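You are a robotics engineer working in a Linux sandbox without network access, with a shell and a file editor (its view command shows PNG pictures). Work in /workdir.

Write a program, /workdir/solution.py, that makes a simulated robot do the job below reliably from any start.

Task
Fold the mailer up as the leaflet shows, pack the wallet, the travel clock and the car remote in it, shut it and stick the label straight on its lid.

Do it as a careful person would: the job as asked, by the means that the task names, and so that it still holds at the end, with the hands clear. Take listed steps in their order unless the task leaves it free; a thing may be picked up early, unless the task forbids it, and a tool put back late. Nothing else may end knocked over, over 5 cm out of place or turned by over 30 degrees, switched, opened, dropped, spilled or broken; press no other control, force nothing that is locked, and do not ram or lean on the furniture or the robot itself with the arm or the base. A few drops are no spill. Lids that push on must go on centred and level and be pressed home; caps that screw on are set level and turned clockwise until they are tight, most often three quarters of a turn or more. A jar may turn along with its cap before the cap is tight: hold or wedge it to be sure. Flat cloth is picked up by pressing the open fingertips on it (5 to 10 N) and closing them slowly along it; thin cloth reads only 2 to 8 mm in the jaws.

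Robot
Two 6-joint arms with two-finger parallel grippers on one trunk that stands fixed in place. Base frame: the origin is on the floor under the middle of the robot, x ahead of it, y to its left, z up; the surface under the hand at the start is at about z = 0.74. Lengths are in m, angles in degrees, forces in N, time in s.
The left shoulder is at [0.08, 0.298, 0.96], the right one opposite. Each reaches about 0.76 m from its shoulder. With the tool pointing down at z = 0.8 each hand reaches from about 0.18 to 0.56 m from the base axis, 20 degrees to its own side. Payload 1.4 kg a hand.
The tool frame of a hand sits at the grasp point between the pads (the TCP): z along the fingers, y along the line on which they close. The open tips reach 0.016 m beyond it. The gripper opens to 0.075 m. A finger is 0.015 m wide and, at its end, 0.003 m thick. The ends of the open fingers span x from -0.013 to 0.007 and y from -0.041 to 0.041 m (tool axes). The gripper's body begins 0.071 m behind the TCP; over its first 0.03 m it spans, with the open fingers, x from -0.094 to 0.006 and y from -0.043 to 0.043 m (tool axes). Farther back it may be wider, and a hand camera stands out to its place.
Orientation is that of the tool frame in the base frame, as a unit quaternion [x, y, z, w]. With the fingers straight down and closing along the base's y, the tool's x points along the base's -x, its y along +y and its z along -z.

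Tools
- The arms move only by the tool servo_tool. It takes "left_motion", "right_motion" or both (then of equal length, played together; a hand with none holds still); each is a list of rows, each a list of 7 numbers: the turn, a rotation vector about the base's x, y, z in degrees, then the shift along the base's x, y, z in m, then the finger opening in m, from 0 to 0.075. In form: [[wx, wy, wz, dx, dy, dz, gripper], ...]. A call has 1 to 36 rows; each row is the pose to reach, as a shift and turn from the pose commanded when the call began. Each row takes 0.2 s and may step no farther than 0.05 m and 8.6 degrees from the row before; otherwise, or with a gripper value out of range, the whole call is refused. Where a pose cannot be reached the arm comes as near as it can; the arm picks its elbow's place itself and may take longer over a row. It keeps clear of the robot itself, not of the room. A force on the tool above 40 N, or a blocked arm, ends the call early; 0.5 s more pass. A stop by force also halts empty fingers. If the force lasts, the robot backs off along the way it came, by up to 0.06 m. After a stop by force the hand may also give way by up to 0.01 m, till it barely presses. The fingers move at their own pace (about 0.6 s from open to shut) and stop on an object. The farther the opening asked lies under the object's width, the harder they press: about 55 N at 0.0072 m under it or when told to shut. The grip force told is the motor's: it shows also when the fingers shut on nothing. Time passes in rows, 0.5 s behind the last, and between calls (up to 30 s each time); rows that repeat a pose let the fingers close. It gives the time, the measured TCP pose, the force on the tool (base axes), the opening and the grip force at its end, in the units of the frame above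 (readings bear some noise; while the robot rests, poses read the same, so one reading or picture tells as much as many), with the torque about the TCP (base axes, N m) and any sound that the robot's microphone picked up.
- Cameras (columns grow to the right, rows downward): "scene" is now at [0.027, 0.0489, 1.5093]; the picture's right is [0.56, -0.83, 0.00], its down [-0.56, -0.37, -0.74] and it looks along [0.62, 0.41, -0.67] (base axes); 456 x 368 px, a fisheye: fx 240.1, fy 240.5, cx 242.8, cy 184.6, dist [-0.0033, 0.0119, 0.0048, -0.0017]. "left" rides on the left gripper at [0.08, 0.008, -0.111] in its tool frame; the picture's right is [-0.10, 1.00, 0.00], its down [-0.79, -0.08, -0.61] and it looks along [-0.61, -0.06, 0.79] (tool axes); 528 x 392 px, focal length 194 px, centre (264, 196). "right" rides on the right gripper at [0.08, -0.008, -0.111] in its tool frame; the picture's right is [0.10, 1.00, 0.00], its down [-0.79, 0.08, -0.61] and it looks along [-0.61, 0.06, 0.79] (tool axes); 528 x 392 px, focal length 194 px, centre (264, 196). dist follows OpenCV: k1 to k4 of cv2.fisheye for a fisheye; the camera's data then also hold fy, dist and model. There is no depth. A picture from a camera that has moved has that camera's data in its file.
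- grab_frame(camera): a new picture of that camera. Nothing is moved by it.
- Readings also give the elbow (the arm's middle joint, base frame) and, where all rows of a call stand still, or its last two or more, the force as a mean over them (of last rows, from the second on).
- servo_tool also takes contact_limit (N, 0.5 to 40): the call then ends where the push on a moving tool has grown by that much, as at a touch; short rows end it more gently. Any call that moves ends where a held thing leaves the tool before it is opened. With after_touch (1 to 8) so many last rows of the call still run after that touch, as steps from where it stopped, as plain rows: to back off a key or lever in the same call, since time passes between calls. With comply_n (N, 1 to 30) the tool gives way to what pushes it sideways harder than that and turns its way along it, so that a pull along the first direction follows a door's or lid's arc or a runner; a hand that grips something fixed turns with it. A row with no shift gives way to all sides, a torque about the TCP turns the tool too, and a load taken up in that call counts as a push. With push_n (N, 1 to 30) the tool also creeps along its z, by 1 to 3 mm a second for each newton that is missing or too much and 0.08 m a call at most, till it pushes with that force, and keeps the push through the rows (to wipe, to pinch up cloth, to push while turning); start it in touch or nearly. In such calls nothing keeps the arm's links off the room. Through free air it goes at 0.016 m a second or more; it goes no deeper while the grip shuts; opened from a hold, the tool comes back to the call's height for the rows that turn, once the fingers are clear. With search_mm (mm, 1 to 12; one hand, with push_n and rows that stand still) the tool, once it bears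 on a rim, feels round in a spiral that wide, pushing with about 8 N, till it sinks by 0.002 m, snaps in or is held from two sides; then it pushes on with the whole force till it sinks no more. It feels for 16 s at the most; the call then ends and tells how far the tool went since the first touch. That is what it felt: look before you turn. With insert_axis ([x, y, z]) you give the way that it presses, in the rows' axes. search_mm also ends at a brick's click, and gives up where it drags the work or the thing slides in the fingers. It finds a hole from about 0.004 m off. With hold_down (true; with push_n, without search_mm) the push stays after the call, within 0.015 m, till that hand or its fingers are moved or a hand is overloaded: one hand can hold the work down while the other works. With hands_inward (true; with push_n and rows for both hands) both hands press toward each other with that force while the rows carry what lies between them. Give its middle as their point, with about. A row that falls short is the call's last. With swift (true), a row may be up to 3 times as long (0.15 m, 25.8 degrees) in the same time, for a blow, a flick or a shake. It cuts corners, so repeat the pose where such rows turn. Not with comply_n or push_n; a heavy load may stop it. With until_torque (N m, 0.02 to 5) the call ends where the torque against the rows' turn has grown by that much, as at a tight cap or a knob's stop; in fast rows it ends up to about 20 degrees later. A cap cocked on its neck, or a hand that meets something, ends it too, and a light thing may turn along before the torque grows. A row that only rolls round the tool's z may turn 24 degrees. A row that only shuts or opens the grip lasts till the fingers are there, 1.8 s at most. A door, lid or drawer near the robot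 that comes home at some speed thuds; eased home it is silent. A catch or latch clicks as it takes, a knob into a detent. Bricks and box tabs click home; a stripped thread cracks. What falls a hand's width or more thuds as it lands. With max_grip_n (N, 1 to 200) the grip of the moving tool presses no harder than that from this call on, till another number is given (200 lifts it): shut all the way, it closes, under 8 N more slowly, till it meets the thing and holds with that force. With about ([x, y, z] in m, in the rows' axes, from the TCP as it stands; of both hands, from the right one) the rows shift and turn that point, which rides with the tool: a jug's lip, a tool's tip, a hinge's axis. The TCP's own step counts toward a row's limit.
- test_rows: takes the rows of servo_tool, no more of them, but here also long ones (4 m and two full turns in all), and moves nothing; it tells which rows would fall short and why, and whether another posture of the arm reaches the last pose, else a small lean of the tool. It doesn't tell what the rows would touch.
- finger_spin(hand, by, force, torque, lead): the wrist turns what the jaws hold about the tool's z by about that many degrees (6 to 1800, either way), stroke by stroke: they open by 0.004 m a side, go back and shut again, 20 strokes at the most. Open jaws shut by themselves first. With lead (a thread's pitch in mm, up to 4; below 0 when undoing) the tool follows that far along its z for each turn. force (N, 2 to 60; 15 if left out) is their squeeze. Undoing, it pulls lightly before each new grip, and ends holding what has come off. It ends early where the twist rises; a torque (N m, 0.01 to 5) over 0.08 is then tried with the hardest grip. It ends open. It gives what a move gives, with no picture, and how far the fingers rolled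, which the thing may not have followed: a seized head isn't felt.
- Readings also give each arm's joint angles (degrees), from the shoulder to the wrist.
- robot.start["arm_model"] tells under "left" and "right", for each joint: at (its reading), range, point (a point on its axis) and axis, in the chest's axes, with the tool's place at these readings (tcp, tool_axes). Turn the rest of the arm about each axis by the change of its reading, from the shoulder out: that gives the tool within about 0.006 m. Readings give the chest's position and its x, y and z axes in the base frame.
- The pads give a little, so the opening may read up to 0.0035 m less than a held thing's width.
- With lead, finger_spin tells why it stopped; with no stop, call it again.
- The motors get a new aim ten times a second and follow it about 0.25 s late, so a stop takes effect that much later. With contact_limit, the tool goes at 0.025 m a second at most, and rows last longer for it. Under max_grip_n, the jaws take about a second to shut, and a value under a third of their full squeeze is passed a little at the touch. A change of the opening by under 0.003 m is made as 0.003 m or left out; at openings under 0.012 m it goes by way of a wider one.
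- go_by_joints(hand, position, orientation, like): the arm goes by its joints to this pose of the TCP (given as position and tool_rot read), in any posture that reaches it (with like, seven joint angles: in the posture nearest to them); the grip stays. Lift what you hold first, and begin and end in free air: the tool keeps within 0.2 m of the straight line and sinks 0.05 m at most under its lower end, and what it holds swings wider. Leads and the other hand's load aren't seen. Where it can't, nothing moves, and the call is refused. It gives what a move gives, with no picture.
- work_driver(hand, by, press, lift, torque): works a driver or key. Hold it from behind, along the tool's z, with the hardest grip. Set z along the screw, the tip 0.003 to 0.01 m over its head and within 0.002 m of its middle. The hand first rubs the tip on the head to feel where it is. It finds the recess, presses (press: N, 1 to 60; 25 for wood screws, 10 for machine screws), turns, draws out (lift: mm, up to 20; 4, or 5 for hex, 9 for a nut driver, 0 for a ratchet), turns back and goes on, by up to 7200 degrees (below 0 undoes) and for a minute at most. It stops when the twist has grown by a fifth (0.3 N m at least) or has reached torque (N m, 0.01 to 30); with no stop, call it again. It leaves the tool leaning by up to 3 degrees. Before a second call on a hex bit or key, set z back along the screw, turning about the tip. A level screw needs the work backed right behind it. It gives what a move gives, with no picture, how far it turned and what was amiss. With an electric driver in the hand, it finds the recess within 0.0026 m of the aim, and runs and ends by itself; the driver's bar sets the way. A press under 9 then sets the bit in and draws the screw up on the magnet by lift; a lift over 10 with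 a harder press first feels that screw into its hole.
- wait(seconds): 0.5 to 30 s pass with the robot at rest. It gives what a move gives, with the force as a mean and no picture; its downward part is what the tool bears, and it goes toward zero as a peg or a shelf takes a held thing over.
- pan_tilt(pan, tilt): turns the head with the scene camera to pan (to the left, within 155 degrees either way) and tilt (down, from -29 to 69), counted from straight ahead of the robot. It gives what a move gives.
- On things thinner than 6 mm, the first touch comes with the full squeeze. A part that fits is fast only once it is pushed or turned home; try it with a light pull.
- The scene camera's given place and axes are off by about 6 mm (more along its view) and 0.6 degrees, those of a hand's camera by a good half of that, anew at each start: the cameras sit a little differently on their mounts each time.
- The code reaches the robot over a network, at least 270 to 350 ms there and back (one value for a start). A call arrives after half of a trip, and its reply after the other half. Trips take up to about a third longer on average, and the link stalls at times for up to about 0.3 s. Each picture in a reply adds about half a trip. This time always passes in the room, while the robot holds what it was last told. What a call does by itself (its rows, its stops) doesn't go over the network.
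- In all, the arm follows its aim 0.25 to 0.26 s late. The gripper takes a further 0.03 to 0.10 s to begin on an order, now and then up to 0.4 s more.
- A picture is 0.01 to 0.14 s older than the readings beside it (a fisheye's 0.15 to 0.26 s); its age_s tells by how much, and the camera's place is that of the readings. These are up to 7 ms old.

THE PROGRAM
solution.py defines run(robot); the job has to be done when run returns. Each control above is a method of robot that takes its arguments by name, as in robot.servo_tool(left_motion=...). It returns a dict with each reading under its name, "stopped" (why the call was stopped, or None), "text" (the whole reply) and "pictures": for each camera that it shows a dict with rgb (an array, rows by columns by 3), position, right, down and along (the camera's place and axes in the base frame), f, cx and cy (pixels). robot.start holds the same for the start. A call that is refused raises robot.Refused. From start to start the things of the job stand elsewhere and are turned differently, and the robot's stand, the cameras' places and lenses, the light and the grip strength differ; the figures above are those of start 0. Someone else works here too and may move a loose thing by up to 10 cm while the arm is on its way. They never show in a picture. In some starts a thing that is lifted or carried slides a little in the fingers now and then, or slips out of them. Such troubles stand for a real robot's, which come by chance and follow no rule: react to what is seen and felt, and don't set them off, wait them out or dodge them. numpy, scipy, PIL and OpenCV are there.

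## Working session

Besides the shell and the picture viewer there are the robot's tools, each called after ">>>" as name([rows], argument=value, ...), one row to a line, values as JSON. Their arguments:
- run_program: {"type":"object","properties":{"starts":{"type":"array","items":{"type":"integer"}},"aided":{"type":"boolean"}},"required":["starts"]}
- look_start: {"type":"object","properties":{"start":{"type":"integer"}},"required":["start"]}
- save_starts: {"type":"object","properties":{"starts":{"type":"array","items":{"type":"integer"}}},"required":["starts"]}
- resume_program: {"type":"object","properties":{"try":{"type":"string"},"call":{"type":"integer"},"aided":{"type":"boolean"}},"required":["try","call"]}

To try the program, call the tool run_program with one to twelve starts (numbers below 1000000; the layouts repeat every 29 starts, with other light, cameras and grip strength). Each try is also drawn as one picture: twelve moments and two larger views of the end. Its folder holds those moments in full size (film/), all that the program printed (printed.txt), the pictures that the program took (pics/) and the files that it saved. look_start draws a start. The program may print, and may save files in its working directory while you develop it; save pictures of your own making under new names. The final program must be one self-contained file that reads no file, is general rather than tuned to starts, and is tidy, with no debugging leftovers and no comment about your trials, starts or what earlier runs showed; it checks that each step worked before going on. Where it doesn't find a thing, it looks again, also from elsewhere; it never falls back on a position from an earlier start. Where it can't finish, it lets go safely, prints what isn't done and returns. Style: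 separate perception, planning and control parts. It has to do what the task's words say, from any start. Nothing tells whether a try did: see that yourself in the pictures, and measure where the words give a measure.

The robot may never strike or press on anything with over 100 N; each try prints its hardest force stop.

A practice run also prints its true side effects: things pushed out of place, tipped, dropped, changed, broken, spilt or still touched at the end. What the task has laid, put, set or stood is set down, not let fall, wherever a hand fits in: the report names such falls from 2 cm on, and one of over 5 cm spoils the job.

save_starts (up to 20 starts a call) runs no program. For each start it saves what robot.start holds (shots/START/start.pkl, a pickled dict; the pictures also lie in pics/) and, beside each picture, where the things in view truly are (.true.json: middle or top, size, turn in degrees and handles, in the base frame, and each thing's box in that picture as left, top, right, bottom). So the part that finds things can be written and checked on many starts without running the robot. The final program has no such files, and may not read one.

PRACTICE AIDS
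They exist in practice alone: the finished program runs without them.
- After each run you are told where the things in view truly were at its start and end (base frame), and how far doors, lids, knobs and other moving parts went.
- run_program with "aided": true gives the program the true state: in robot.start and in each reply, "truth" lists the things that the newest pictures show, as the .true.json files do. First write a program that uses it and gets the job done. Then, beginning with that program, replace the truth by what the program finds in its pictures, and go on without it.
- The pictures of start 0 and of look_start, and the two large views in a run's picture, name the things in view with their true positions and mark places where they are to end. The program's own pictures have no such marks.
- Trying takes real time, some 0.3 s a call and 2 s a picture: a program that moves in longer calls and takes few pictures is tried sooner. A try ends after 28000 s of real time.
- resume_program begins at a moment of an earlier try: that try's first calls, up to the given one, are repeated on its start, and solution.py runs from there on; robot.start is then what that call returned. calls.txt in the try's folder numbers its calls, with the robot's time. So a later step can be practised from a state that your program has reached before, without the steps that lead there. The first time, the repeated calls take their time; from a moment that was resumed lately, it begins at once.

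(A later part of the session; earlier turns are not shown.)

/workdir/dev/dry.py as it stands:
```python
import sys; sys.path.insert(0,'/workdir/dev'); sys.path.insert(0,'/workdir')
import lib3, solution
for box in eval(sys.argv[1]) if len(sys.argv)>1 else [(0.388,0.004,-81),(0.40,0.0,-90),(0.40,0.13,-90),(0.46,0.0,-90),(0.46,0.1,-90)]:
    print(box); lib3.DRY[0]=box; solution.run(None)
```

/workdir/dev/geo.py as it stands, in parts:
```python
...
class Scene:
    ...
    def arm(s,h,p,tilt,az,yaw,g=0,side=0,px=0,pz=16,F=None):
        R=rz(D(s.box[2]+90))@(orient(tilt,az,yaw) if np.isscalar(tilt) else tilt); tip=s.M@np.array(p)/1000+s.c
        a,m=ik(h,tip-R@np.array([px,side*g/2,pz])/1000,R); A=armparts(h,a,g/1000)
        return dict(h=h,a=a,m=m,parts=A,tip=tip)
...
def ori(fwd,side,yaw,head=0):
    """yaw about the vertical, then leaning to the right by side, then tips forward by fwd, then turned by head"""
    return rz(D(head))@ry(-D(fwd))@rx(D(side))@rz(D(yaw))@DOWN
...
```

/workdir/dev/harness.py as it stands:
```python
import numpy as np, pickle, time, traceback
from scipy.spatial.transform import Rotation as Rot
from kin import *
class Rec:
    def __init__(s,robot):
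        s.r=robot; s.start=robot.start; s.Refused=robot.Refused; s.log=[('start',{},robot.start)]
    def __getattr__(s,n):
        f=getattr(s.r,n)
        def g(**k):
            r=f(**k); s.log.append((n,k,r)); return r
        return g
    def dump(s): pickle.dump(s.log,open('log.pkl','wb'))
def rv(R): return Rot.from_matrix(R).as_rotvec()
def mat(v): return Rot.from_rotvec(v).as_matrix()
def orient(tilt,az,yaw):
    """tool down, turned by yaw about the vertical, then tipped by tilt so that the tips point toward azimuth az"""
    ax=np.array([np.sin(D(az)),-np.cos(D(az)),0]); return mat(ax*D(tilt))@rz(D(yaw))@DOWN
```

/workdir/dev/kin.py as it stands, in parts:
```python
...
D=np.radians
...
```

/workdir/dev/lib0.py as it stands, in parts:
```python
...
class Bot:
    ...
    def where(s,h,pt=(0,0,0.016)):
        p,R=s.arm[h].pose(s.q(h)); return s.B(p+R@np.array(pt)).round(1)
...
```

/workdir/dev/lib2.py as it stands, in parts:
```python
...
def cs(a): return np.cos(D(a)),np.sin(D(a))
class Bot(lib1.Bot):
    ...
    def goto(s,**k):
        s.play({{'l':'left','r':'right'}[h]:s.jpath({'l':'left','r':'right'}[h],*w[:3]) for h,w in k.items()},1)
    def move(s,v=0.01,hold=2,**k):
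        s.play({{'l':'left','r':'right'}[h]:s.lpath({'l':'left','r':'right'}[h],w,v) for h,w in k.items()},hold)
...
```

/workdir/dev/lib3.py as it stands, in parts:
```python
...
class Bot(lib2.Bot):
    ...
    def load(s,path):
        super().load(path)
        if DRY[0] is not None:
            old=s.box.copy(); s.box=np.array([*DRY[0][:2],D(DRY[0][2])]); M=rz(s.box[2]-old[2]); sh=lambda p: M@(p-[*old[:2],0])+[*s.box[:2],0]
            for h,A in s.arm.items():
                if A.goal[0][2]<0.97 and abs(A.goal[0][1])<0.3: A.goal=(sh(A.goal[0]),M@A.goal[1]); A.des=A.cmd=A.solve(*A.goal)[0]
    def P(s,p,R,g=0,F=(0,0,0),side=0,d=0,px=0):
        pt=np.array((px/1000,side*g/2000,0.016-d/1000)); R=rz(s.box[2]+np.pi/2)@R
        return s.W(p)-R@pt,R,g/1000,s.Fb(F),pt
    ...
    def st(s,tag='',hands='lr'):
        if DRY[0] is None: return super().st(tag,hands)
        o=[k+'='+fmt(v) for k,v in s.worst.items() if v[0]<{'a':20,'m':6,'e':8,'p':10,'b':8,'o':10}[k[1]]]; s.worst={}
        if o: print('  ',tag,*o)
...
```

```bash
cd /workdir; ls; ls dev; cat solution.py; cat dev/lib3.py
```

```text
dev
pics
runs
shots
solution.py
start0
v
__pycache__
clear.py
d1.py
d2.py
dry.py
flatfit.py
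geo.py
harness.py
kin.py
lib0.py
lib1.py
lib2.py
lib3.py
out.sh
p4.pkl
p4b.pkl
res.sh
show.py
t1.py
t2.py
t3.py
t4.py
t5.py
t6.py
t7.py
t8.py
t9.py
util.py
view.py
import sys; sys.path.insert(0,'/workdir/dev')
from lib3 import *
def run(robot):
    b=Bot(robot); b.load('/workdir/runs/005_start11/cal.pkl'); P=b.P
    try:
        H=lambda z,F=(0,0,0): P([5,105,z],ori(0,-38,-90),0,F,px=5)
        b.goto(l=H(60),r=P([40,-130,90],ori(12,20,90),25))
        b.move(l=[H(3),H(3,[3,0,-17]),H(3,[3,-1,-17])])
        for t,sd,N,Z in [(10,0,4,3),(6,0,4,3),(3,0,4,3),(16,0,4,3),(10,0,4,12),(6,0,4,12),(3,0,4,12),(6,20,4,12),(3,20,4,12),(3,20,4,3),(10,-12,4,3),(10,35,4,3),(10,20,4,3)]:
            Q=lambda y,z,F=(0,0,0): P([42,y,z],ori(t,sd,90),25,F,1,0,5*np.sign(sd))
            def A(a,n=N,r=169.7):
                c,s=cs(a); f=min(1.7,a*0.12)
                return Q(49-r*c,0.5+r*s,(0,n*c+f*s,f*c-n*s))
            b.move(r=[Q(-127,10),Q(-127,1),Q(-127,1,(0,0,-1.5))],hold=0)
            b.move(0.003,r=[Q(-123,0,(0,2,-1.5)),Q(-120,0,(0,4,-3)),Q(-120,0,(0,N+0.4*Z,-Z)),Q(-120,0,(0,N,-3)),A(0),A(3)]); o=[]
            for a in np.arange(6,17,1.5):
                b.move(0.005,r=[A(a)],hold=0)
                if robot:
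                    g=b.ang(); bw,fw=g['bw'],g['fw']
                    if bw<2+0.2*a: break
                    o.append('%.1f/%.1f/%.1f'%(bw,fw,b.where('right',b.arm['right'].pt)[2]-1.5-98*np.sin(D(bw))-71.7*np.sin(D(bw+fw))))
            print(t,sd,N,Z,*o[:1],*o[-1:],end='')
            b.move(0.008,r=[A(a/2),A(2),Q(-122,6),Q(-130,10)],hold=0); b.st('','')
    finally: b.r.dump()
from lib2 import *
import lib2, lib0, geo
from geo import ori, frames, on, fmt
DRY=[None]
class Bot(lib2.Bot):
    exp=None; skip=()
    def __init__(s,robot):
        if robot is not None: return super().__init__(robot)
        s.r=type('R',(),{'dump':lambda s:0,'log':[]})(); s.worst={}
    def load(s,path):
        super().load(path)
        if DRY[0] is not None:
            old=s.box.copy(); s.box=np.array([*DRY[0][:2],D(DRY[0][2])]); M=rz(s.box[2]-old[2]); sh=lambda p: M@(p-[*old[:2],0])+[*s.box[:2],0]
            for h,A in s.arm.items():
                if A.goal[0][2]<0.97 and abs(A.goal[0][1])<0.3: A.goal=(sh(A.goal[0]),M@A.goal[1]); A.des=A.cmd=A.solve(*A.goal)[0]
    def P(s,p,R,g=0,F=(0,0,0),side=0,d=0,px=0):
        pt=np.array((px/1000,side*g/2000,0.016-d/1000)); R=rz(s.box[2]+np.pi/2)@R
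        return s.W(p)-R@pt,R,g/1000,s.Fb(F),pt
    def tr(s,name='mailer'):
        for t in s.last.get('truth',[]):
            if t['name']==name: return t
    def play(s,paths,hold=1,**kw):
        if DRY[0] is None: return super().play(paths,hold,**kw)
        S=geo.Scene([*s.box[:2],np.degrees(s.box[2])]); n=max(map(len,paths.values()))
        def put(k,v): s.worst[k]=min(s.worst.get(k,(1e9,)),v)
        for i in sorted({*range(0,n,3),n-1}):
            A={}
            for h,v in paths.items(): it=v[min(i,len(v)-1)]; s.arm[h].cmd,s.arm[h].g=it[:2]; s.arm[h].des=it[2] if len(it)>2 else it[0]
            for h in SIDE:
                a=s.arm[h].cmd; A[h]=dict(h=h,a=a,parts=geo.armparts(h,a,s.arm[h].g))
                if h not in paths: continue
                lim=np.minimum(a-LO,HI-a); put(h[0]+'m',(np.degrees(lim.min()),'J%d'%(lim.argmin()+1))); put(h[0]+'p',geo.plat(A[h]))
                d=np.linalg.norm(fk(h,a)[0]-fk(h,s.arm[h].des)[0])*1000; put(h[0]+'o',(140-d,'offset'))
                if a[2]<D(30): put(h[0]+'e',(np.degrees(a[2])-14,'far'))
            put('aa',geo.pair(A['left']['parts'],A['right']['parts']))
            if s.exp is not None:
                F=s.exp(i/max(1,n-1)) if callable(s.exp) else s.exp; F=F if 'base' in F else frames(F)
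                for h in SIDE:
                    p,R=s.arm[h].pose(getattr(s.arm[h],'des',s.arm[h].cmd)); a=ik(h,p,R)[0]
                    put(h[0]+'b',S.vsbox(dict(h=h,a=a,parts=geo.armparts(h,a,s.arm[h].g),tip=p+R@[0,0,0.016]),F,s.skip,28))
    def st(s,tag='',hands='lr'):
        if DRY[0] is None: return super().st(tag,hands)
        o=[k+'='+fmt(v) for k,v in s.worst.items() if v[0]<{'a':20,'m':6,'e':8,'p':10,'b':8,'o':10}[k[1]]]; s.worst={}
        if o: print('  ',tag,*o)
    def look(s,*c):
        if DRY[0] is None: super().look(*c)
    def save(s,n):
        if DRY[0] is None: super().save(n)
    def retrue(s):
        if DRY[0] is None: super().retrue()
```

```bash
cd /workdir; cat dev/lib2.py; cat dev/lib1.py | head -250
```

```text
"""experiment library: box-frame waypoints"""
from lib1 import *
import lib1, lib0
def solve(s,p,R,F=None,pt=(0,0,0.016)):
    B=mat(D(s.x[12:15])); a,m=ik(s.h,B.T@(np.asarray(p)-s.b0-s.x[15:18]/1000)+s.b0,B.T@R)
    a=a-D(s.x[:6]); a=a-SAG*grav(s.h,a)
    if F is not None:
        t,T,P,A=chain(s.h,a); tau=(np.cross(t+T@np.array(getattr(s,'pt',pt))-P,F)*A).sum(1); a=a+tau*(1/STIFF+SAG)
    return a,m
lib0.Arm.solve=solve
def cs(a): return np.cos(D(a)),np.sin(D(a))
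class Bot(lib1.Bot):
    def T(s,p,tilt,az,yaw,g=0,F=(0,0,0),side=0,px=0,s_=0):
        """waypoint: fingertip (side 0: between the fingers, +-1: that finger's inner corner) at box point p"""
        pt=(px/1000,side*g/2000,0.016-s_/1000); return s.tip(None,p,tilt,az,yaw,pt)+(g/1000,s.Fb(F),pt)
    def lpath(s,h,way,v=0.01,w=6,g=None):
        A=s.arm[h]; out=[]
        for wp in way:
            if len(wp)>4: A.pt=wp[4]
            out+=super().lpath(h,[wp],v,w,g)
        return out
    def goto(s,**k):
        s.play({{'l':'left','r':'right'}[h]:s.jpath({'l':'left','r':'right'}[h],*w[:3]) for h,w in k.items()},1)
    def move(s,v=0.01,hold=2,**k):
        s.play({{'l':'left','r':'right'}[h]:s.lpath({'l':'left','r':'right'}[h],w,v) for h,w in k.items()},hold)
    def st(s,tag='',hands='lr'):
        o=[]
        for h in SIDE:
            if h[0] in hands: o+=[h[0],s.where(h,getattr(s.arm[h],'pt',(0,0,0.016))).round().astype(int),(rz(s.box[2]).T@s.last.get(h+'_mean force',s.last[h+'_contact_force'])).round().astype(int)]
        m=[(s.B(np.array(t['centre'])).round().astype(int),round(t['yaw']-np.degrees(s.box[2])),t['tilt']) for t in s.last.get('truth',[]) if t['name']=='mailer']
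        print(tag,*o,' '.join('%s=%.0f'%kv for kv in sorted(s.ang().items()) if abs(kv[1])>0.6),*(m[0] if m else ()),*[str(v) for k,v in s.last.items() if 'sound' in k or 'heard' in k])
    def look(s,*c):
        for k in c or ('scene',): s.pic({'l':'left','r':'right'}.get(k,k))
    def retrue(s):
        for t in s.last.get('truth',[]):
            if t['name']=='mailer': s.box=np.array([*t['centre'][:2],D(t['yaw'])])
"""experiment library, with friction feed-forward"""
from lib0 import *
import lib0
LAG=D([0.15,0.28,0.24,0.17,0.22,0.2])
class Bot(lib0.Bot):
    verbose=False
    def play(s,paths,hold=1,**kw):
        out={}
        for h,v in paths.items():
            A=s.arm[h]; des=getattr(A,'des',A.cmd); sg=getattr(A,'sg',np.zeros(6)); o=[]
            for it in v:
                a,g=it[:2]; a0=it[2] if len(it)>2 else a
                sg=np.clip(sg+(a0-des)/D(0.08),-1,1); des=a0; o.append((a+sg*LAG,g))
            A.des,A.sg=des,sg; out[h]=o
        return super().play(out,hold,**kw)
    def lpath(s,h,way,v=0.01,w=6,g=None):
        A=s.arm[h]; out=[]; g=A.g if g is None else g
        for wp in way:
            p,R=wp[:2]; g=wp[2] if len(wp)>2 and wp[2] is not None else g; F0=getattr(A,'F',np.zeros(3)); F=np.array(wp[3],float) if len(wp)>3 else np.zeros(3); A.F=F
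            p0,R0=A.goal; p=np.array(p,float); d=rv(R@R0.T); n=max(1,int(np.ceil(max(np.linalg.norm(p-p0)/v,np.linalg.norm(d)/D(w),np.linalg.norm(F-F0)/2.5)-1e-6)))
            for i in range(1,n+1):
                pi,Ri=p0+(p-p0)*i/n,mat(d*i/n)@R0
                a,m=A.solve(pi,Ri,F0+(F-F0)*i/n); out.append((a,g,A.solve(pi,Ri)[0]))
                if m<0: print('UNREACHABLE',h,p,np.degrees(a))
            A.goal=(p,R)
        return out
    def Fb(s,f): return rz(s.box[2])@np.array(f,float)
    def rep(s,h,tag=''):
        A=s.arm[h]; print(tag,h[0],'cmd',s.B(A.goal[0]+A.goal[1]@[0,0,0.016]).round(1),'is',s.where(h),'F',(rz(s.box[2]).T@s.last.get(h+'_mean force',s.last[h+'_contact_force'])).round(1),'w',s.last[h+'_width'],s.last.get('sound',''))
    def ang(s):
        return {''.join(w[0] for w in t['name'].split()[1:]):t['now'] for t in s.last.get('truth',[]) if 'now' in t}
```

```bash
cd /workdir; cat dev/lib0.py; cat dev/kin.py; cat dev/geo.py
```

```text
"""experiment library"""
import numpy as np, cv2, pickle, time
from scipy.optimize import least_squares
from scipy.spatial.transform import Rotation as Rot
from kin import *
from harness import Rec, orient, mat, rv
import flatfit as ff
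from util import camR, project, ray, onplane
np.set_printoptions(suppress=True,linewidth=200,precision=3)
CAM={h:(mat(D(v)),np.array([0.08,0.008*SIDE[h],-0.111])) for h,v in (('left',[-28.47,-31.35,91.76]),('right',[-30.6,-27.71,81.09]))}
K=np.array([194.55,263.5,195.5,0]); SAG=D([0,0.05,0.05,0.48,1.1,1.1]); TZ=0.74
def grav(h,a):
    p,R,P,A=chain(h,a)
    C=np.array([(P[1]+P[2])/2,(P[2]+P[3])/2,(P[3]+P[4])/2,P[4],P[4]+R@[0.005,0,0.08]]); m=np.array([1.47,0.98,0.47,0.4,0.7])*9.81
    out=np.zeros(6)
    for j in range(1,6):
        d=m[j-1:]@(C[j-1:]-P[j]); out[j]=-d[1]*A[j,0]+d[0]*A[j,1]
    return out
class Arm:
    def __init__(s,h): s.h=h; s.x=np.zeros(18); s.b0=np.array([0.06,0.3*SIDE[h],0.96]); s.cmd=None; s.g=0.075; s.goal=None
    def pose(s,a,x=None,tau=None):
        x=s.x if x is None else x
        p,T=fk(s.h,a+D(x[:6])+SAG*(grav(s.h,a) if tau is None else tau)); B=mat(D(x[12:15]))
        return B@(p-s.b0)+s.b0+x[15:18]/1000,B@T
    def cam(s,a,x=None,tau=None):
        x=s.x if x is None else x
        p,T=s.pose(a,x,tau); return T@mat(D(x[6:9]))@CAM[s.h][0],p+T@(CAM[s.h][1]+x[9:12]/1000)
    def solve(s,p,R,F=None):
        if F is not None:
            a,m=s.solve(p,R); t,T,P,A=chain(s.h,a); t=t+T@[0,0,0.016]
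            return a+(np.cross(t-P,F)*A).sum(1)/STIFF,m
        B=mat(D(s.x[12:15])); a,m=ik(s.h,B.T@(np.asarray(p)-s.b0-s.x[15:18]/1000)+s.b0,B.T@R)
        a=a-D(s.x[:6]); return a-SAG*grav(s.h,a),m
STIFF=np.array([80,80,80,16,11.5,11.])
PRIOR=np.r_[0.7,1,1,1.5,1.5,3,[.25]*3,[3.5]*3,[.5]*3,[5]*3]
class Bot:
    def __init__(s,robot):
        s.r=Rec(robot); s.last=robot.start; s.arm={h:Arm(h) for h in SIDE}; s.box=np.zeros(3)
    def save(s,name):
        pickle.dump((s.arm,s.box,len(s.r.log)-1+getattr(s,'n0',0),{k:v for k,v in s.__dict__.items() if k.startswith('k_')}),open(name+'.pkl','wb')); print('CHECKPOINT',name,len(s.r.log)-1+getattr(s,'n0',0))
    def load(s,path): s.arm,s.box,s.n0,ex=pickle.load(open(path,'rb')); s.__dict__.update(ex)
    def q(s,h):
        a=ik(h,np.array(s.last[h+'_position']),Rot.from_quat(s.last[h+'_tool_rot']).as_matrix())[0]
        return 0.5*(a+joints(h,s.last[h+'_joint angles']))
    def anchor(s,h,p,R):
        s.last=s.r.go_by_joints(hand=h,position=list(map(float,p)),orientation=Rot.from_matrix(R).as_quat().tolist()); s.arm[h].cmd=ik(h,np.array(p),R)[0]; s.arm[h].goal=(np.array(p,float),R)
    def play(s,paths,hold=1,**kw):
        """paths: hand -> list of (joint angles, grip)"""
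        n=max(len(v) for v in paths.values())+hold
        paths={h:list(v)+[v[-1]]*(n-len(v)) for h,v in paths.items()}
        for i in range(0,n,36):
            args={}
            for h,v in paths.items():
                p0,R0=fk(h,s.arm[h].cmd); rows=[]
                for a,g in v[i:i+36]:
                    p,R=fk(h,a); rows.append([*map(float,np.degrees(rv(R@R0.T))),*map(float,p-p0),float(g)])
                args[h+'_motion']=rows; s.arm[h].cmd,s.arm[h].g=v[i:i+36][-1]
            s.last=s.r.servo_tool(**args,**kw)
            if s.last['stopped']: raise RuntimeError(s.last['stopped'])
            for k in s.last:
                if not k.startswith(('left_','right_','chest','head pan','stopped','text','time_s','truth','pictures')) and 'joints allow' not in k: print('NOTE',k,s.last[k])
                if 'out of reach' in k: raise RuntimeError(k)
        return s.last
    def jpath(s,h,p,R,g=None,v=0.04):
        A=s.arm[h]; a0=A.cmd; a1,m=A.solve(p,R); g=A.g if g is None else g
        if m<0: print('UNREACHABLE',h,p,np.degrees(a1))
        for n in range(1,100):
            Q=[a0+(a1-a0)*i/n for i in range(n+1)]; P=[fk(h,a) for a in Q]
            if all(np.linalg.norm(P[i][0]-P[i+1][0])<v and np.linalg.norm(rv(P[i][1]@P[i+1][1].T))<D(8) for i in range(n)): break
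        A.goal=(np.array(p,float),R); return [(a,g) for a in Q[1:]]
    def lpath(s,h,way,v=0.01,w=6,g=None):
        A=s.arm[h]; out=[]; g=A.g if g is None else g
        for wp in way:
            p,R=wp[:2]; g=wp[2] if len(wp)>2 and wp[2] is not None else g; F0=getattr(A,'F',np.zeros(3)); F=np.array(wp[3],float) if len(wp)>3 else np.zeros(3); A.F=F
            p0,R0=A.goal; p=np.array(p,float); d=rv(R@R0.T); n=max(1,int(np.ceil(max(np.linalg.norm(p-p0)/v,np.linalg.norm(d)/D(w),np.linalg.norm(F-F0)/2.5))))
            for i in range(1,n+1):
                a,m=A.solve(p0+(p-p0)*i/n,mat(d*i/n)@R0,F0+(F-F0)*i/n); out.append((a,g))
                if m<0: print('UNREACHABLE',h,p,np.degrees(a))
            A.goal=(p,R)
        return out
    def go(s,h,p,R,g=None): return s.play({h:s.jpath(h,p,R,g)},2)
    def line(s,h,way,v=0.01,g=None,hold=2,**kw): return s.play({h:s.lpath(h,way,v,g=g)},hold,**kw)
    def pic(s,c):
        p=s.r.grab_frame(camera=c)['pictures'][c]
        if c in SIDE: p['q']=s.q(c); p['pose']=s.arm[c].cam(p['q'])
        p['tools']={h:s.arm[h].pose(s.q(h))+(s.last[h+'_width'],) for h in SIDE}; p['box']=s.box.copy()
        return p
    def calibrate(s,box):
        s.box=np.array(box,float); P,N=ff.samples(); obs=[]; rng=np.random.default_rng(0)
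        M=rz(box[2]); c=np.array([box[0],box[1],TZ]); mid=c+M@[0,0.05,0]
        for h in SIDE:
            sd=SIDE[h]; s.go(h,[0.33,0.15*sd,0.97],DOWN)
            for tilt,az,yaw,z in [(0,0,0,.95),(35,-90,-30,.9),(35,0,0,.97),(20,-45,-120,.92),(30,60,-90,.9),(10,180,-45,.88),(40,-120,-70,.95),(25,-45,45,.95)]:
                R=orient(tilt,az*sd,yaw*sd); v=R@[-0.2,0,0.98]; p=mid+v*(z-TZ)/v[2]-R@[0.05,0,0]; p[2]=z
                if s.arm[h].solve(p,R)[1]<0.05: print('skip',h,tilt,az,yaw); continue
                s.go(h,p,R); pc=s.pic(h); Rc,o=pc['pose']
                Rc,o,good,q,n,r=ff.fitpose(pc['rgb'],M.T@Rc,M.T@(o-c),K,P,N)
                if good.sum()>120 and r.std()<0.5: obs.append((h,pc['q'],Rc,o,grav(h,pc['q'])))
                else: print('bad fit',good.sum(),r.std())
            s.go(h,[0.33,0.15*sd,0.97],DOWN); s.go(h,[0.25,0.45*sd,1.0],orient(0,0,30*sd))
        def res(x):
            M=rz(box[2]+x[38]/1000); c=np.array([box[0]+x[36]/1000,box[1]+x[37]/1000,TZ]); out=[]
            for h,a,Rc,o,tau in obs:
                R2,o2=s.arm[h].cam(a,x[:18] if h=='left' else x[18:36],tau)
                out+=list((o2-M@o-c)*1000/0.45)+list(np.degrees(rv(R2@(M@Rc).T))/0.07)
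            return np.r_[out,x[:18]/PRIOR,x[18:36]/PRIOR,x[36:]/np.array(s.boxprior)]
        x=least_squares(res,np.zeros(39)).x; print('cal',len(obs),res(x)[:-39].std(),x[36:]); print(x[:18]); print(x[18:36])
        s.arm['left'].x=x[:18]; s.arm['right'].x=x[18:36]; s.box=s.box+x[36:]/1000
        for h in SIDE: s.arm[h].goal=s.arm[h].pose(s.arm[h].cmd)
    boxprior=[0.5,0.5,3]
    def W(s,p): return rz(s.box[2])@(np.array(p,float)/1000)+[s.box[0],s.box[1],TZ]
    def B(s,p): return rz(s.box[2]).T@(p-np.array([s.box[0],s.box[1],TZ]))*1000
    def tip(s,h,pb,tilt,az,yaw,pt=(0,0,0.016)):
        """tool pose with tool point pt at the box-frame point pb (mm); az, yaw in the frame in which the box stands at -90"""
        R=rz(s.box[2]+np.pi/2)@orient(tilt,az,yaw); return s.W(pb)-R@np.array(pt),R
    def where(s,h,pt=(0,0,0.016)):
        p,R=s.arm[h].pose(s.q(h)); return s.B(p+R@np.array(pt)).round(1)
    def rep(s,h,tag=''):
        A=s.arm[h]; print(tag,h[0],'cmd',s.B(A.goal[0]+A.goal[1]@[0,0,0.016]).round(1),'is',s.where(h),'dq',np.degrees(s.q(h)-A.cmd).round(2),'F',(rz(s.box[2]).T@s.last.get(h+'_mean force',s.last[h+'_contact_force'])).round(1),'w',s.last[h+'_width'])
    def truth(s):
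        print('  truth',' '.join(''.join(w[0] for w in t['name'].split()[1:])+'=%.0f'%t['now'] for t in s.last.get('truth',[]) if abs(t.get('now',0))>0.6),[(t['centre'],t['yaw'],t['tilt']) for t in s.last.get('truth',[]) if t['name']=='mailer'])
import numpy as np
from scipy.spatial.transform import Rotation as Rot
SIDE={'left':1,'right':-1}
def rx(a): c,s=np.cos(a),np.sin(a); return np.array([[1,0,0],[0,c,-s],[0,s,c]])
def ry(a): c,s=np.cos(a),np.sin(a); return np.array([[c,0,s],[0,1,0],[-s,0,c]])
def rz(a): c,s=np.cos(a),np.sin(a); return np.array([[c,-s,0],[s,c,0],[0,0,1]])
D=np.radians
UP=0.264; FORE=np.array([-0.06,0,0.245]); WR=0.074; TOOL=np.array([0.0443,0,0.1662])
LO=D([-148,-88,2,-88,-88,-118]); HI=D([148,118,175,88,88,118])
def joints(hand,q):
    s=SIDE[hand]; return D([-s*q[0],q[1],q[3],q[4],-s*(q[5]-90),-s*q[6]])
def chain(hand,a):
    R=rz(a[0]); p0=np.array([0.06,0.3*SIDE[hand],0.96]); P=[p0]; A=[R[:,2]]
    p=p0+R@[0.02,0,0]; P.append(p); A.append(R[:,1]); R=R@ry(a[1])
    p=p+R@[0,0,UP]; P.append(p); A.append(R[:,1]); R=R@ry(a[2])
    p=p+R@FORE; P.append(p); A.append(R[:,1]); R=R@ry(a[3])
    p=p+R@[0,0,WR]; P.append(p); A.append(R[:,0]); R=R@rx(a[4])
    P.append(p); A.append(R[:,2]); R=R@rz(a[5])
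    return p+R@TOOL,R,np.array(P),np.array(A)
def fk(hand,a): return chain(hand,a)[:2]
def ik(hand,p,R):
    w=np.asarray(p)-R@TOOL-[0.06,0.3*SIDE[hand],0.96]
    a0=np.arctan2(w[1],w[0]); M=rz(-a0)@R
    a4=-np.arcsin(np.clip(M[1,2],-1,1)); th=np.arctan2(M[0,2],M[2,2])%(2*np.pi); a5=np.arctan2(M[1,0],M[1,1])
    u=np.hypot(w[0],w[1])-0.02-WR*np.sin(th); v=w[2]-WR*np.cos(th)
    L=np.linalg.norm(FORE); d=np.hypot(u,v); c=(d*d-UP*UP-L*L)/(2*UP*L)
    e=np.arccos(np.clip(c,-1,1)); a1=np.arctan2(u,v)-np.arctan2(L*np.sin(e),UP+L*np.cos(e)); a2=e+np.arctan2(0.06,0.245)
    a=np.array([a0,a1,a2,th-a1-a2,a4,a5])
    margin=min(np.min(a-LO),np.min(HI-a),(UP+L-d)*10)
    return a,margin
DOWN=np.diag([-1.,1,-1])
"""articulated mailer and clearance checks (mm, box frame)"""
import numpy as np
from kin import *
from harness import orient, mat, rv
from clear import armparts, pair, handparts
def mirror(P): return [(-x,y) for x,y in P[::-1]]
def rect(x0,x1,y0,y1): return [(x0,y0),(x1,y0),(x1,y1),(x0,y1)]
EAR=[(95,52.5),(140.6,57),(140.6,102.5),(115.6,117.2),(95,118.7)]
WING=[(87,123),(110,128.2),(120,134.2),(130.3,142.2),(140.6,152.3),(149.6,163.5),(149.6,186.9),(87,209)]
# name: parent, hinge point, axis, outline
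PAN={'base':(None,None,None,rect(-98,98,-49,49)),
 'fw':('base',(0,-49),(-1,0),rect(-95,95,-120.7,-49)),
 'bw':('base',(0,49),(1,0),rect(-95,95,49,120)),
 'l':('bw',(0,120),(1,0),rect(-87,87,120,215)),
 'tf':('l',(0,215),(1,0),[(-83,215),(83,215),(83,260),(77,274.5),(63,280.5),(-63,280.5),(-77,274.5),(-83,260)])}
for k,s in (('r',1),('l',-1)):
    m=(lambda P:P) if s>0 else mirror
    PAN[k+'fe']=('fw',(95*s,0),(0,-s),m([(x,-y) for x,y in EAR[::-1]]))
    PAN[k+'be']=('bw',(95*s,0),(0,-s),m(EAR))
    PAN[k+'lw']=('l',(87*s,0),(0,-s),m(WING))
    PAN[k+'ow']=('base',(98*s,0),(0,-s),m(rect(98,170,-51,51)))
    PAN[k+'wt']=(k+'ow',(170*s,0),(0,-s),m(rect(170,176,-47,47)))
    PAN[k+'iw']=(k+'wt',(176*s,0),(0,-s),m([(176,-47),(246.2,-43.6),(249,0),(246.2,43.6),(176,47)]))
def frames(ang,R0=np.eye(3),t0=np.zeros(3)):
    F={}
    for k,(par,h,ax,_) in PAN.items():
        if par is None: F[k]=(R0,t0); continue
        R=mat(np.array([*ax,0.])*D(ang.get(k,0))); h=np.array([*h,1.5]); Rp,tp=F[par]; F[k]=(Rp@R,Rp@(h-R@h)+tp)
    return F
def on(ang,k,x,y,z=1.5):
    R,t=frames(ang)[k]; return R@[x,y,z]+t
EDG={}
for k,v in PAN.items():
    P=np.array(v[3],float); d=np.roll(P,-1,0)-P; n=np.stack([d[:,1],-d[:,0]],1); n/=np.linalg.norm(n,axis=1,keepdims=True); EDG[k]=(n,(n*P).sum(1))
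def pdist(F,k,P):
    R,t=F[k]; Q=(P-t)@R; n,c=EDG[k]; a=(Q[:,:2]@n.T-c).max(1); b=abs(Q[:,2]-1.5)-1.5
    return np.hypot(np.maximum(a,0),np.maximum(b,0))
class Scene:
    def __init__(s,box): s.box=np.array(box,float); s.M=rz(D(box[2])); s.c=np.array([box[0],box[1],0.74])
    def arm(s,h,p,tilt,az,yaw,g=0,side=0,px=0,pz=16,F=None):
        R=rz(D(s.box[2]+90))@(orient(tilt,az,yaw) if np.isscalar(tilt) else tilt); tip=s.M@np.array(p)/1000+s.c
        a,m=ik(h,tip-R@np.array([px,side*g/2,pz])/1000,R); A=armparts(h,a,g/1000)
        return dict(h=h,a=a,m=m,parts=A,tip=tip)
    def vsbox(s,A,F,skip=(),near=22):
        best=(99,'','')
        for part,P in A['parts'].items():
            if part in('upper',): continue
            Q=(P-s.c)@s.M*1000; far=np.linalg.norm(P-A['tip'],axis=1)*1000>near
            if part[0]=='f' and part!='fore': far=((P-A['tip'])@fk(A['h'],A['a'])[1][:,2])<-near/1000
            if far.any(): best=min(best,(Q[far,2].min(),part,'table'))
            for k in F:
                q=Q[far] if k in skip else Q
                if len(q): best=min(best,(pdist(F,k,q).min(),part,k))
        return best
def plat(A):
    best=(99,'')
    for k,P in A['parts'].items():
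        if k=='upper': continue
        front=0.14 if k=='cam' else 0.165
        d=np.linalg.norm(np.maximum(0,np.maximum(P-[front,0.45,0.89],[-1,-0.45,0.8]-P)),axis=1).min()*1000; best=min(best,(d,k))
    return best
def fmt(t): return '%.0f'%t[0]+':'+'/'.join(t[1:])
def draw(S,arms,F,views=((-60,25),(0,89),(0,5),(-90,5)),size=400):
    import cv2
    out=[]
    for az,el in views:
        V=(rz(D(az))@rx(-D(el))); im=np.full((size,size,3),255,np.uint8); sc=size/620
        def pr(Q): X=(np.asarray(Q,float)-[0,30,90])@V; return np.stack([size/2+sc*X[...,0],size/2-sc*X[...,2]],-1)
        for A,c in zip(arms,((220,120,120),(120,120,220))):
            for P in A['parts'].values():
                u=pr((P-S.c)@S.M*1000).astype(int); u=u[((u>=0)&(u<size)).all(1)]; im[u[:,1],u[:,0]]=c
        for k,(R,t) in F.items():
            cv2.polylines(im,[(pr(np.array([(x,y,1.5) for x,y in PAN[k][3]])@R.T+t)*8).astype(np.int32)],True,(0,0,0),1,cv2.LINE_AA,3)
        out.append(im)
    return np.hstack(out)
def ori(fwd,side,yaw,head=0):
    """yaw about the vertical, then leaning to the right by side, then tips forward by fwd, then turned by head"""
    return rz(D(head))@ry(-D(fwd))@rx(D(side))@rz(D(yaw))@DOWN
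def check(boxes,steps):
    """steps: (tag, frames, [(hand, p, R, g, side, pz, skip)...])"""
    for tag,F,hands in steps:
        worst={}
        for box in boxes:
            S=Scene(box); A=[S.arm(h,p,R,0,0,g,sd,0,pz) for h,p,R,g,sd,pz,_ in hands]
            def put(k,v): worst[k]=min(worst.get(k,(1e9,)),v)
            for a,hh in zip(A,hands):
                lim=np.minimum(a['a']-LO,HI-a['a']); j=lim.argmin()
                put(a['h'][0]+'m',(np.degrees(a['m']),'J%d'%(j+1) if lim[j]<=a['m']+1e-9 else 'far')); put(a['h'][0]+'p',plat(a)); put(a['h'][0]+'b',S.vsbox(a,F,hh[6],28))
            if len(A)>1: put('aa',pair(A[0]['parts'],A[1]['parts']))
        print(tag,*[k+'='+fmt(v) for k,v in worst.items() if v[0]<(40 if k!='aa' else 100)])
```

>>> resume_program(try="005_start11", call=25, aided=true)

```text
start 11: the program ran to its end; ended at 233 s after 96 calls; force stops 0; side effects: post box back is still touched; picture: runs/035_start11/film.png
truly, at the start (base frame, m): mailer middle [0.388, 0.004, 0.741], turned -81.0 degrees; wallet middle [0.401, 0.49, 0.748], turned 153.0 degrees; mailer inside top [0.392, 0.005, 0.743], turned -81.0 degrees; travel clock middle [0.325, 0.33, 0.748], turned 50.0 degrees; car remote middle [0.535, -0.195, 0.748], turned 34.0 degrees; label middle [0.376, -0.354, 0.815], turned -106.0 degrees; mailer left inner wall middle [0.355, 0.213, 0.741], turned to -0.0 degrees (shut 90.0, open 0.0); mailer left wall top middle [0.361, 0.175, 0.741], turned to -0.0 degrees (shut 90.0, open 0.0); mailer left outer wall middle [0.367, 0.137, 0.741], turned to -0.0 degrees (shut 90.0, open 0.0); label feeder middle [0.422, -0.367, 0.777], turned -106.0 degrees; mailer left back ear middle [0.451, 0.133, 0.741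], turned to 0.0 degrees (shut 90.0, open 0.0); mailer left front ear middle [0.288, 0.107, 0.741], turned to -0.0 degrees (shut 90.0, open 0.0); mailer left lid wing middle [0.534, 0.142, 0.741], turned to 0.0 degrees (shut 90.0, open 0.0); mailer back wall middle [0.471, 0.018, 0.741], turned to -0.0 degrees (shut 90.0, open 0.0); mailer front wall middle [0.305, -0.009, 0.741], turned to 0.0 degrees (shut 90.0, open 0.0); mailer lid middle [0.553, 0.031, 0.741], turned to -0.0 degrees (shut 90.0, open 0.0)
truly, at the end (base frame, m): mailer middle [0.388, 0.004, 0.742], turned -81.0 degrees; wallet middle [0.401, 0.49, 0.748], turned 153.0 degrees; mailer inside top [0.392, 0.004, 0.743], turned -81.0 degrees; travel clock middle [0.325, 0.33, 0.748], turned 50.0 degrees; car remote middle [0.535, -0.195, 0.748], turned 34.0 degrees; mailer back wall middle [0.471, 0.017, 0.741], turned to -0.0 degrees (shut 90.0, open 0.0); mailer front wall middle [0.305, -0.01, 0.742], turned to 0.4 degrees (shut 90.0, open 0.0); mailer lid middle [0.553, 0.03, 0.742], turned to 0.2 degrees (shut 90.0, open 0.0); mailer right front ear middle [0.324, -0.125, 0.742], turned to -0.0 degrees (shut 90.0, open 0.0); mailer left back ear middle [0.451, 0.132, 0.742], turned to 0.1 degrees (shut 90.0, open 0.0); mailer right back ear middle [0.488, -0.098, 0.742], turned to 0.1 degrees (shut 90.0, open 0.0); mailer left lid wing middle [0.534, 0.142, 0.742], turned to 0.1 degrees (shut 90.0, open 0.0); mailer right lid wing middle [0.57, -0.081, 0.742], turned to 0.1 degrees (shut 90.0, open 0.0); mailer tuck flap middle [0.631, 0.043, 0.742], turned to -0.0 degrees (shut 90.0, open 0.0); mailer right outer wall middle [0.409, -0.129, 0.742], turned to 0.0 degrees (shut 90.0, open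 0.0); mailer left front ear middle [0.287, 0.105, 0.742], turned to -0.0 degrees (shut 90.0, open 0.0)
truly, parts that move: mailer left inner wall turns from 90 (shut) to 0 (open) degrees: -0 at the start, -0 to -0 on the way, -0 at the end; mailer left wall top turns from 90 (shut) to 0 (open) degrees: -0 at the start, -0 to -0 on the way, -0 at the end; mailer left outer wall turns from 90 (shut) to 0 (open) degrees: -0 at the start, -0 to -0 on the way, -0 at the end; mailer left back ear turns from 90 (shut) to 0 (open) degrees: 0 at the start, 0 to 0.1 on the way, 0.1 at the end; mailer left front ear turns from 90 (shut) to 0 (open) degrees: -0 at the start, -0 to -0 on the way, -0 at the end; mailer left lid wing turns from 90 (shut) to 0 (open) degrees: 0 at the start, 0 to 0.1 on the way, 0.1 at the end; mailer back wall turns from 90 (shut) to 0 (open) degrees: -0 at the start, -0 to 12.7 on the way, -0 at the end; mailer front wall turns from 90 (shut) to 0 (open) degrees: 0 at the start, -0.1 to 5.5 on the way, 0.4 at the end
10 0 4 3 5.1/2.0/0.4 8.9/3.8/0.7  [0 0 2] 0 0
6 0 4 3 5.0/1.9/0.1 10.3/4.3/1.1  [0 0 2] 0 0
3 0 4 3 5.1/2.0/1.3 5.1/2.0/1.3 fw=1 [0 0 2] 0 0
16 0 4 3 5.9/2.2/-0.1 12.7/5.5/1.2  [0 0 2] 0 0
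10 0 4 12 4.9/1.8/0.6 7.9/3.2/0.3  [0 0 2] 0 0
6 0 4 12 5.3/2.0/0.1 8.0/3.3/0.2  [0 0 2] 0 0
3 0 4 12 5.1/2.0/0.8 5.1/2.0/0.8 fw=1 [0 0 2] 0 0
6 20 4 12 5.2/1.9/0.2 8.8/3.6/0.7  [0 0 2] 0 0
3 20 4 12 4.8/1.9/1.1 4.8/1.9/1.1 fw=1 [0 0 2] 0 0
3 20 4 3 4.9/1.9/1.1 4.9/1.9/1.1 fw=1 [0 0 2] 0 0
10 -12 4 3 5.6/2.1/0.1 8.3/3.4/0.1  [0 0 2] 0 0
10 35 4 3 5.0/1.9/0.0 9.6/4.1/1.2  [0 0 2] 0 0
10 20 4 3 5.0/1.9/0.4 8.7/3.6/1.3  [0 0 2] 0 0
```

```bash
cd /workdir; cat > solution.py <<'E'
import sys; sys.path.insert(0,'/workdir/dev')
from lib3 import *
def run(robot):
    b=Bot(robot); b.load('/workdir/runs/005_start11/cal.pkl'); P=b.P
    try:
        H=lambda z,F=(0,0,0): P([5,105,z],ori(0,-38,-90),0,F,px=5)
        b.goto(l=H(60),r=P([40,-130,90],ori(12,20,90),25))
        b.move(l=[H(3),H(3,[3,0,-17]),H(3,[3,-1,-17])])
        for t,sd,N,Z in [(20,0,4,3),(25,0,4,3),(30,0,4,3),(16,8,4,3),(16,20,4,3),(16,0,2,3),(16,0,4,1.5),(13,0,4,3),(16,0,4,3),(16,0,6,3),(16,0,8,3)]:
            Q=lambda y,z,F=(0,0,0): P([42,y,z],ori(t,sd,90),25,F,1,0,5*np.sign(sd))
            def A(a,n=N,r=169.7):
                c,s=cs(a); f=min(1.7,a*0.12)
                return Q(49-r*c,0.5+r*s,(0,n*c+f*s,f*c-n*s))
            b.move(r=[Q(-127,10),Q(-127,1),Q(-127,1,(0,0,-1.5))],hold=0)
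            b.move(0.003,r=[Q(-123,0,(0,2,-1.5)),Q(-120,0,(0,min(N,4),-Z)),Q(-120,0,(0,N,-Z)),A(0),A(3)]); o=[]
            for a in np.arange(6,34,2):
                b.move(0.005,r=[A(a)],hold=0)
                if robot:
                    g=b.ang(); bw,fw=g['bw'],g['fw']
                    if bw<2+0.4*a: break
                    o.append('%.1f/%.1f/%.1f'%(bw,fw,b.where('right',b.arm['right'].pt)[2]-1.5-98*np.sin(D(bw))-71.7*np.sin(D(bw+fw))))
            print(t,sd,N,Z,*o[:1],*o[-1:],end='')
            b.move(0.008,r=[A(a/2),A(2),Q(-122,6),Q(-130,10)],hold=0); b.st('','')
    finally: b.r.dump()
E
python3 dev/dry.py | sort | uniq -c | head; cat dev/harness.py | head -50; cat dev/res.sh
```

```text
      1 (0.388, 0.004, -81)
      1 (0.46, 0.0, -90)
      1 (0.46, 0.1, -90)
      1 13 0 4 3    aa=15:fore/j5
      1 13 0 4 3    aa=1:fore/j5
      1 13 0 4 3    aa=4:upper/j5
      1 16 0 4 1.5    aa=1:fore/j5
      1 16 0 4 1.5    aa=3:upper/j5
      1 16 0 4 3    aa=1:fore/j5
      1 16 0 4 3    aa=20:fore/j5
import numpy as np, pickle, time, traceback
from scipy.spatial.transform import Rotation as Rot
from kin import *
class Rec:
    def __init__(s,robot):
        s.r=robot; s.start=robot.start; s.Refused=robot.Refused; s.log=[('start',{},robot.start)]
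    def __getattr__(s,n):
        f=getattr(s.r,n)
        def g(**k):
            r=f(**k); s.log.append((n,k,r)); return r
        return g
    def dump(s): pickle.dump(s.log,open('log.pkl','wb'))
def rv(R): return Rot.from_matrix(R).as_rotvec()
def mat(v): return Rot.from_rotvec(v).as_matrix()
def orient(tilt,az,yaw):
    """tool down, turned by yaw about the vertical, then tipped by tilt so that the tips point toward azimuth az"""
    ax=np.array([np.sin(D(az)),-np.cos(D(az)),0]); return mat(ax*D(tilt))@rz(D(yaw))@DOWN
cd /workdir; rm -f v/a.png; python3 dev/show.py last "${1:-0:20}" ${2:-4} ${3:-0.75} 2>&1 >/dev/null | tail -1
```

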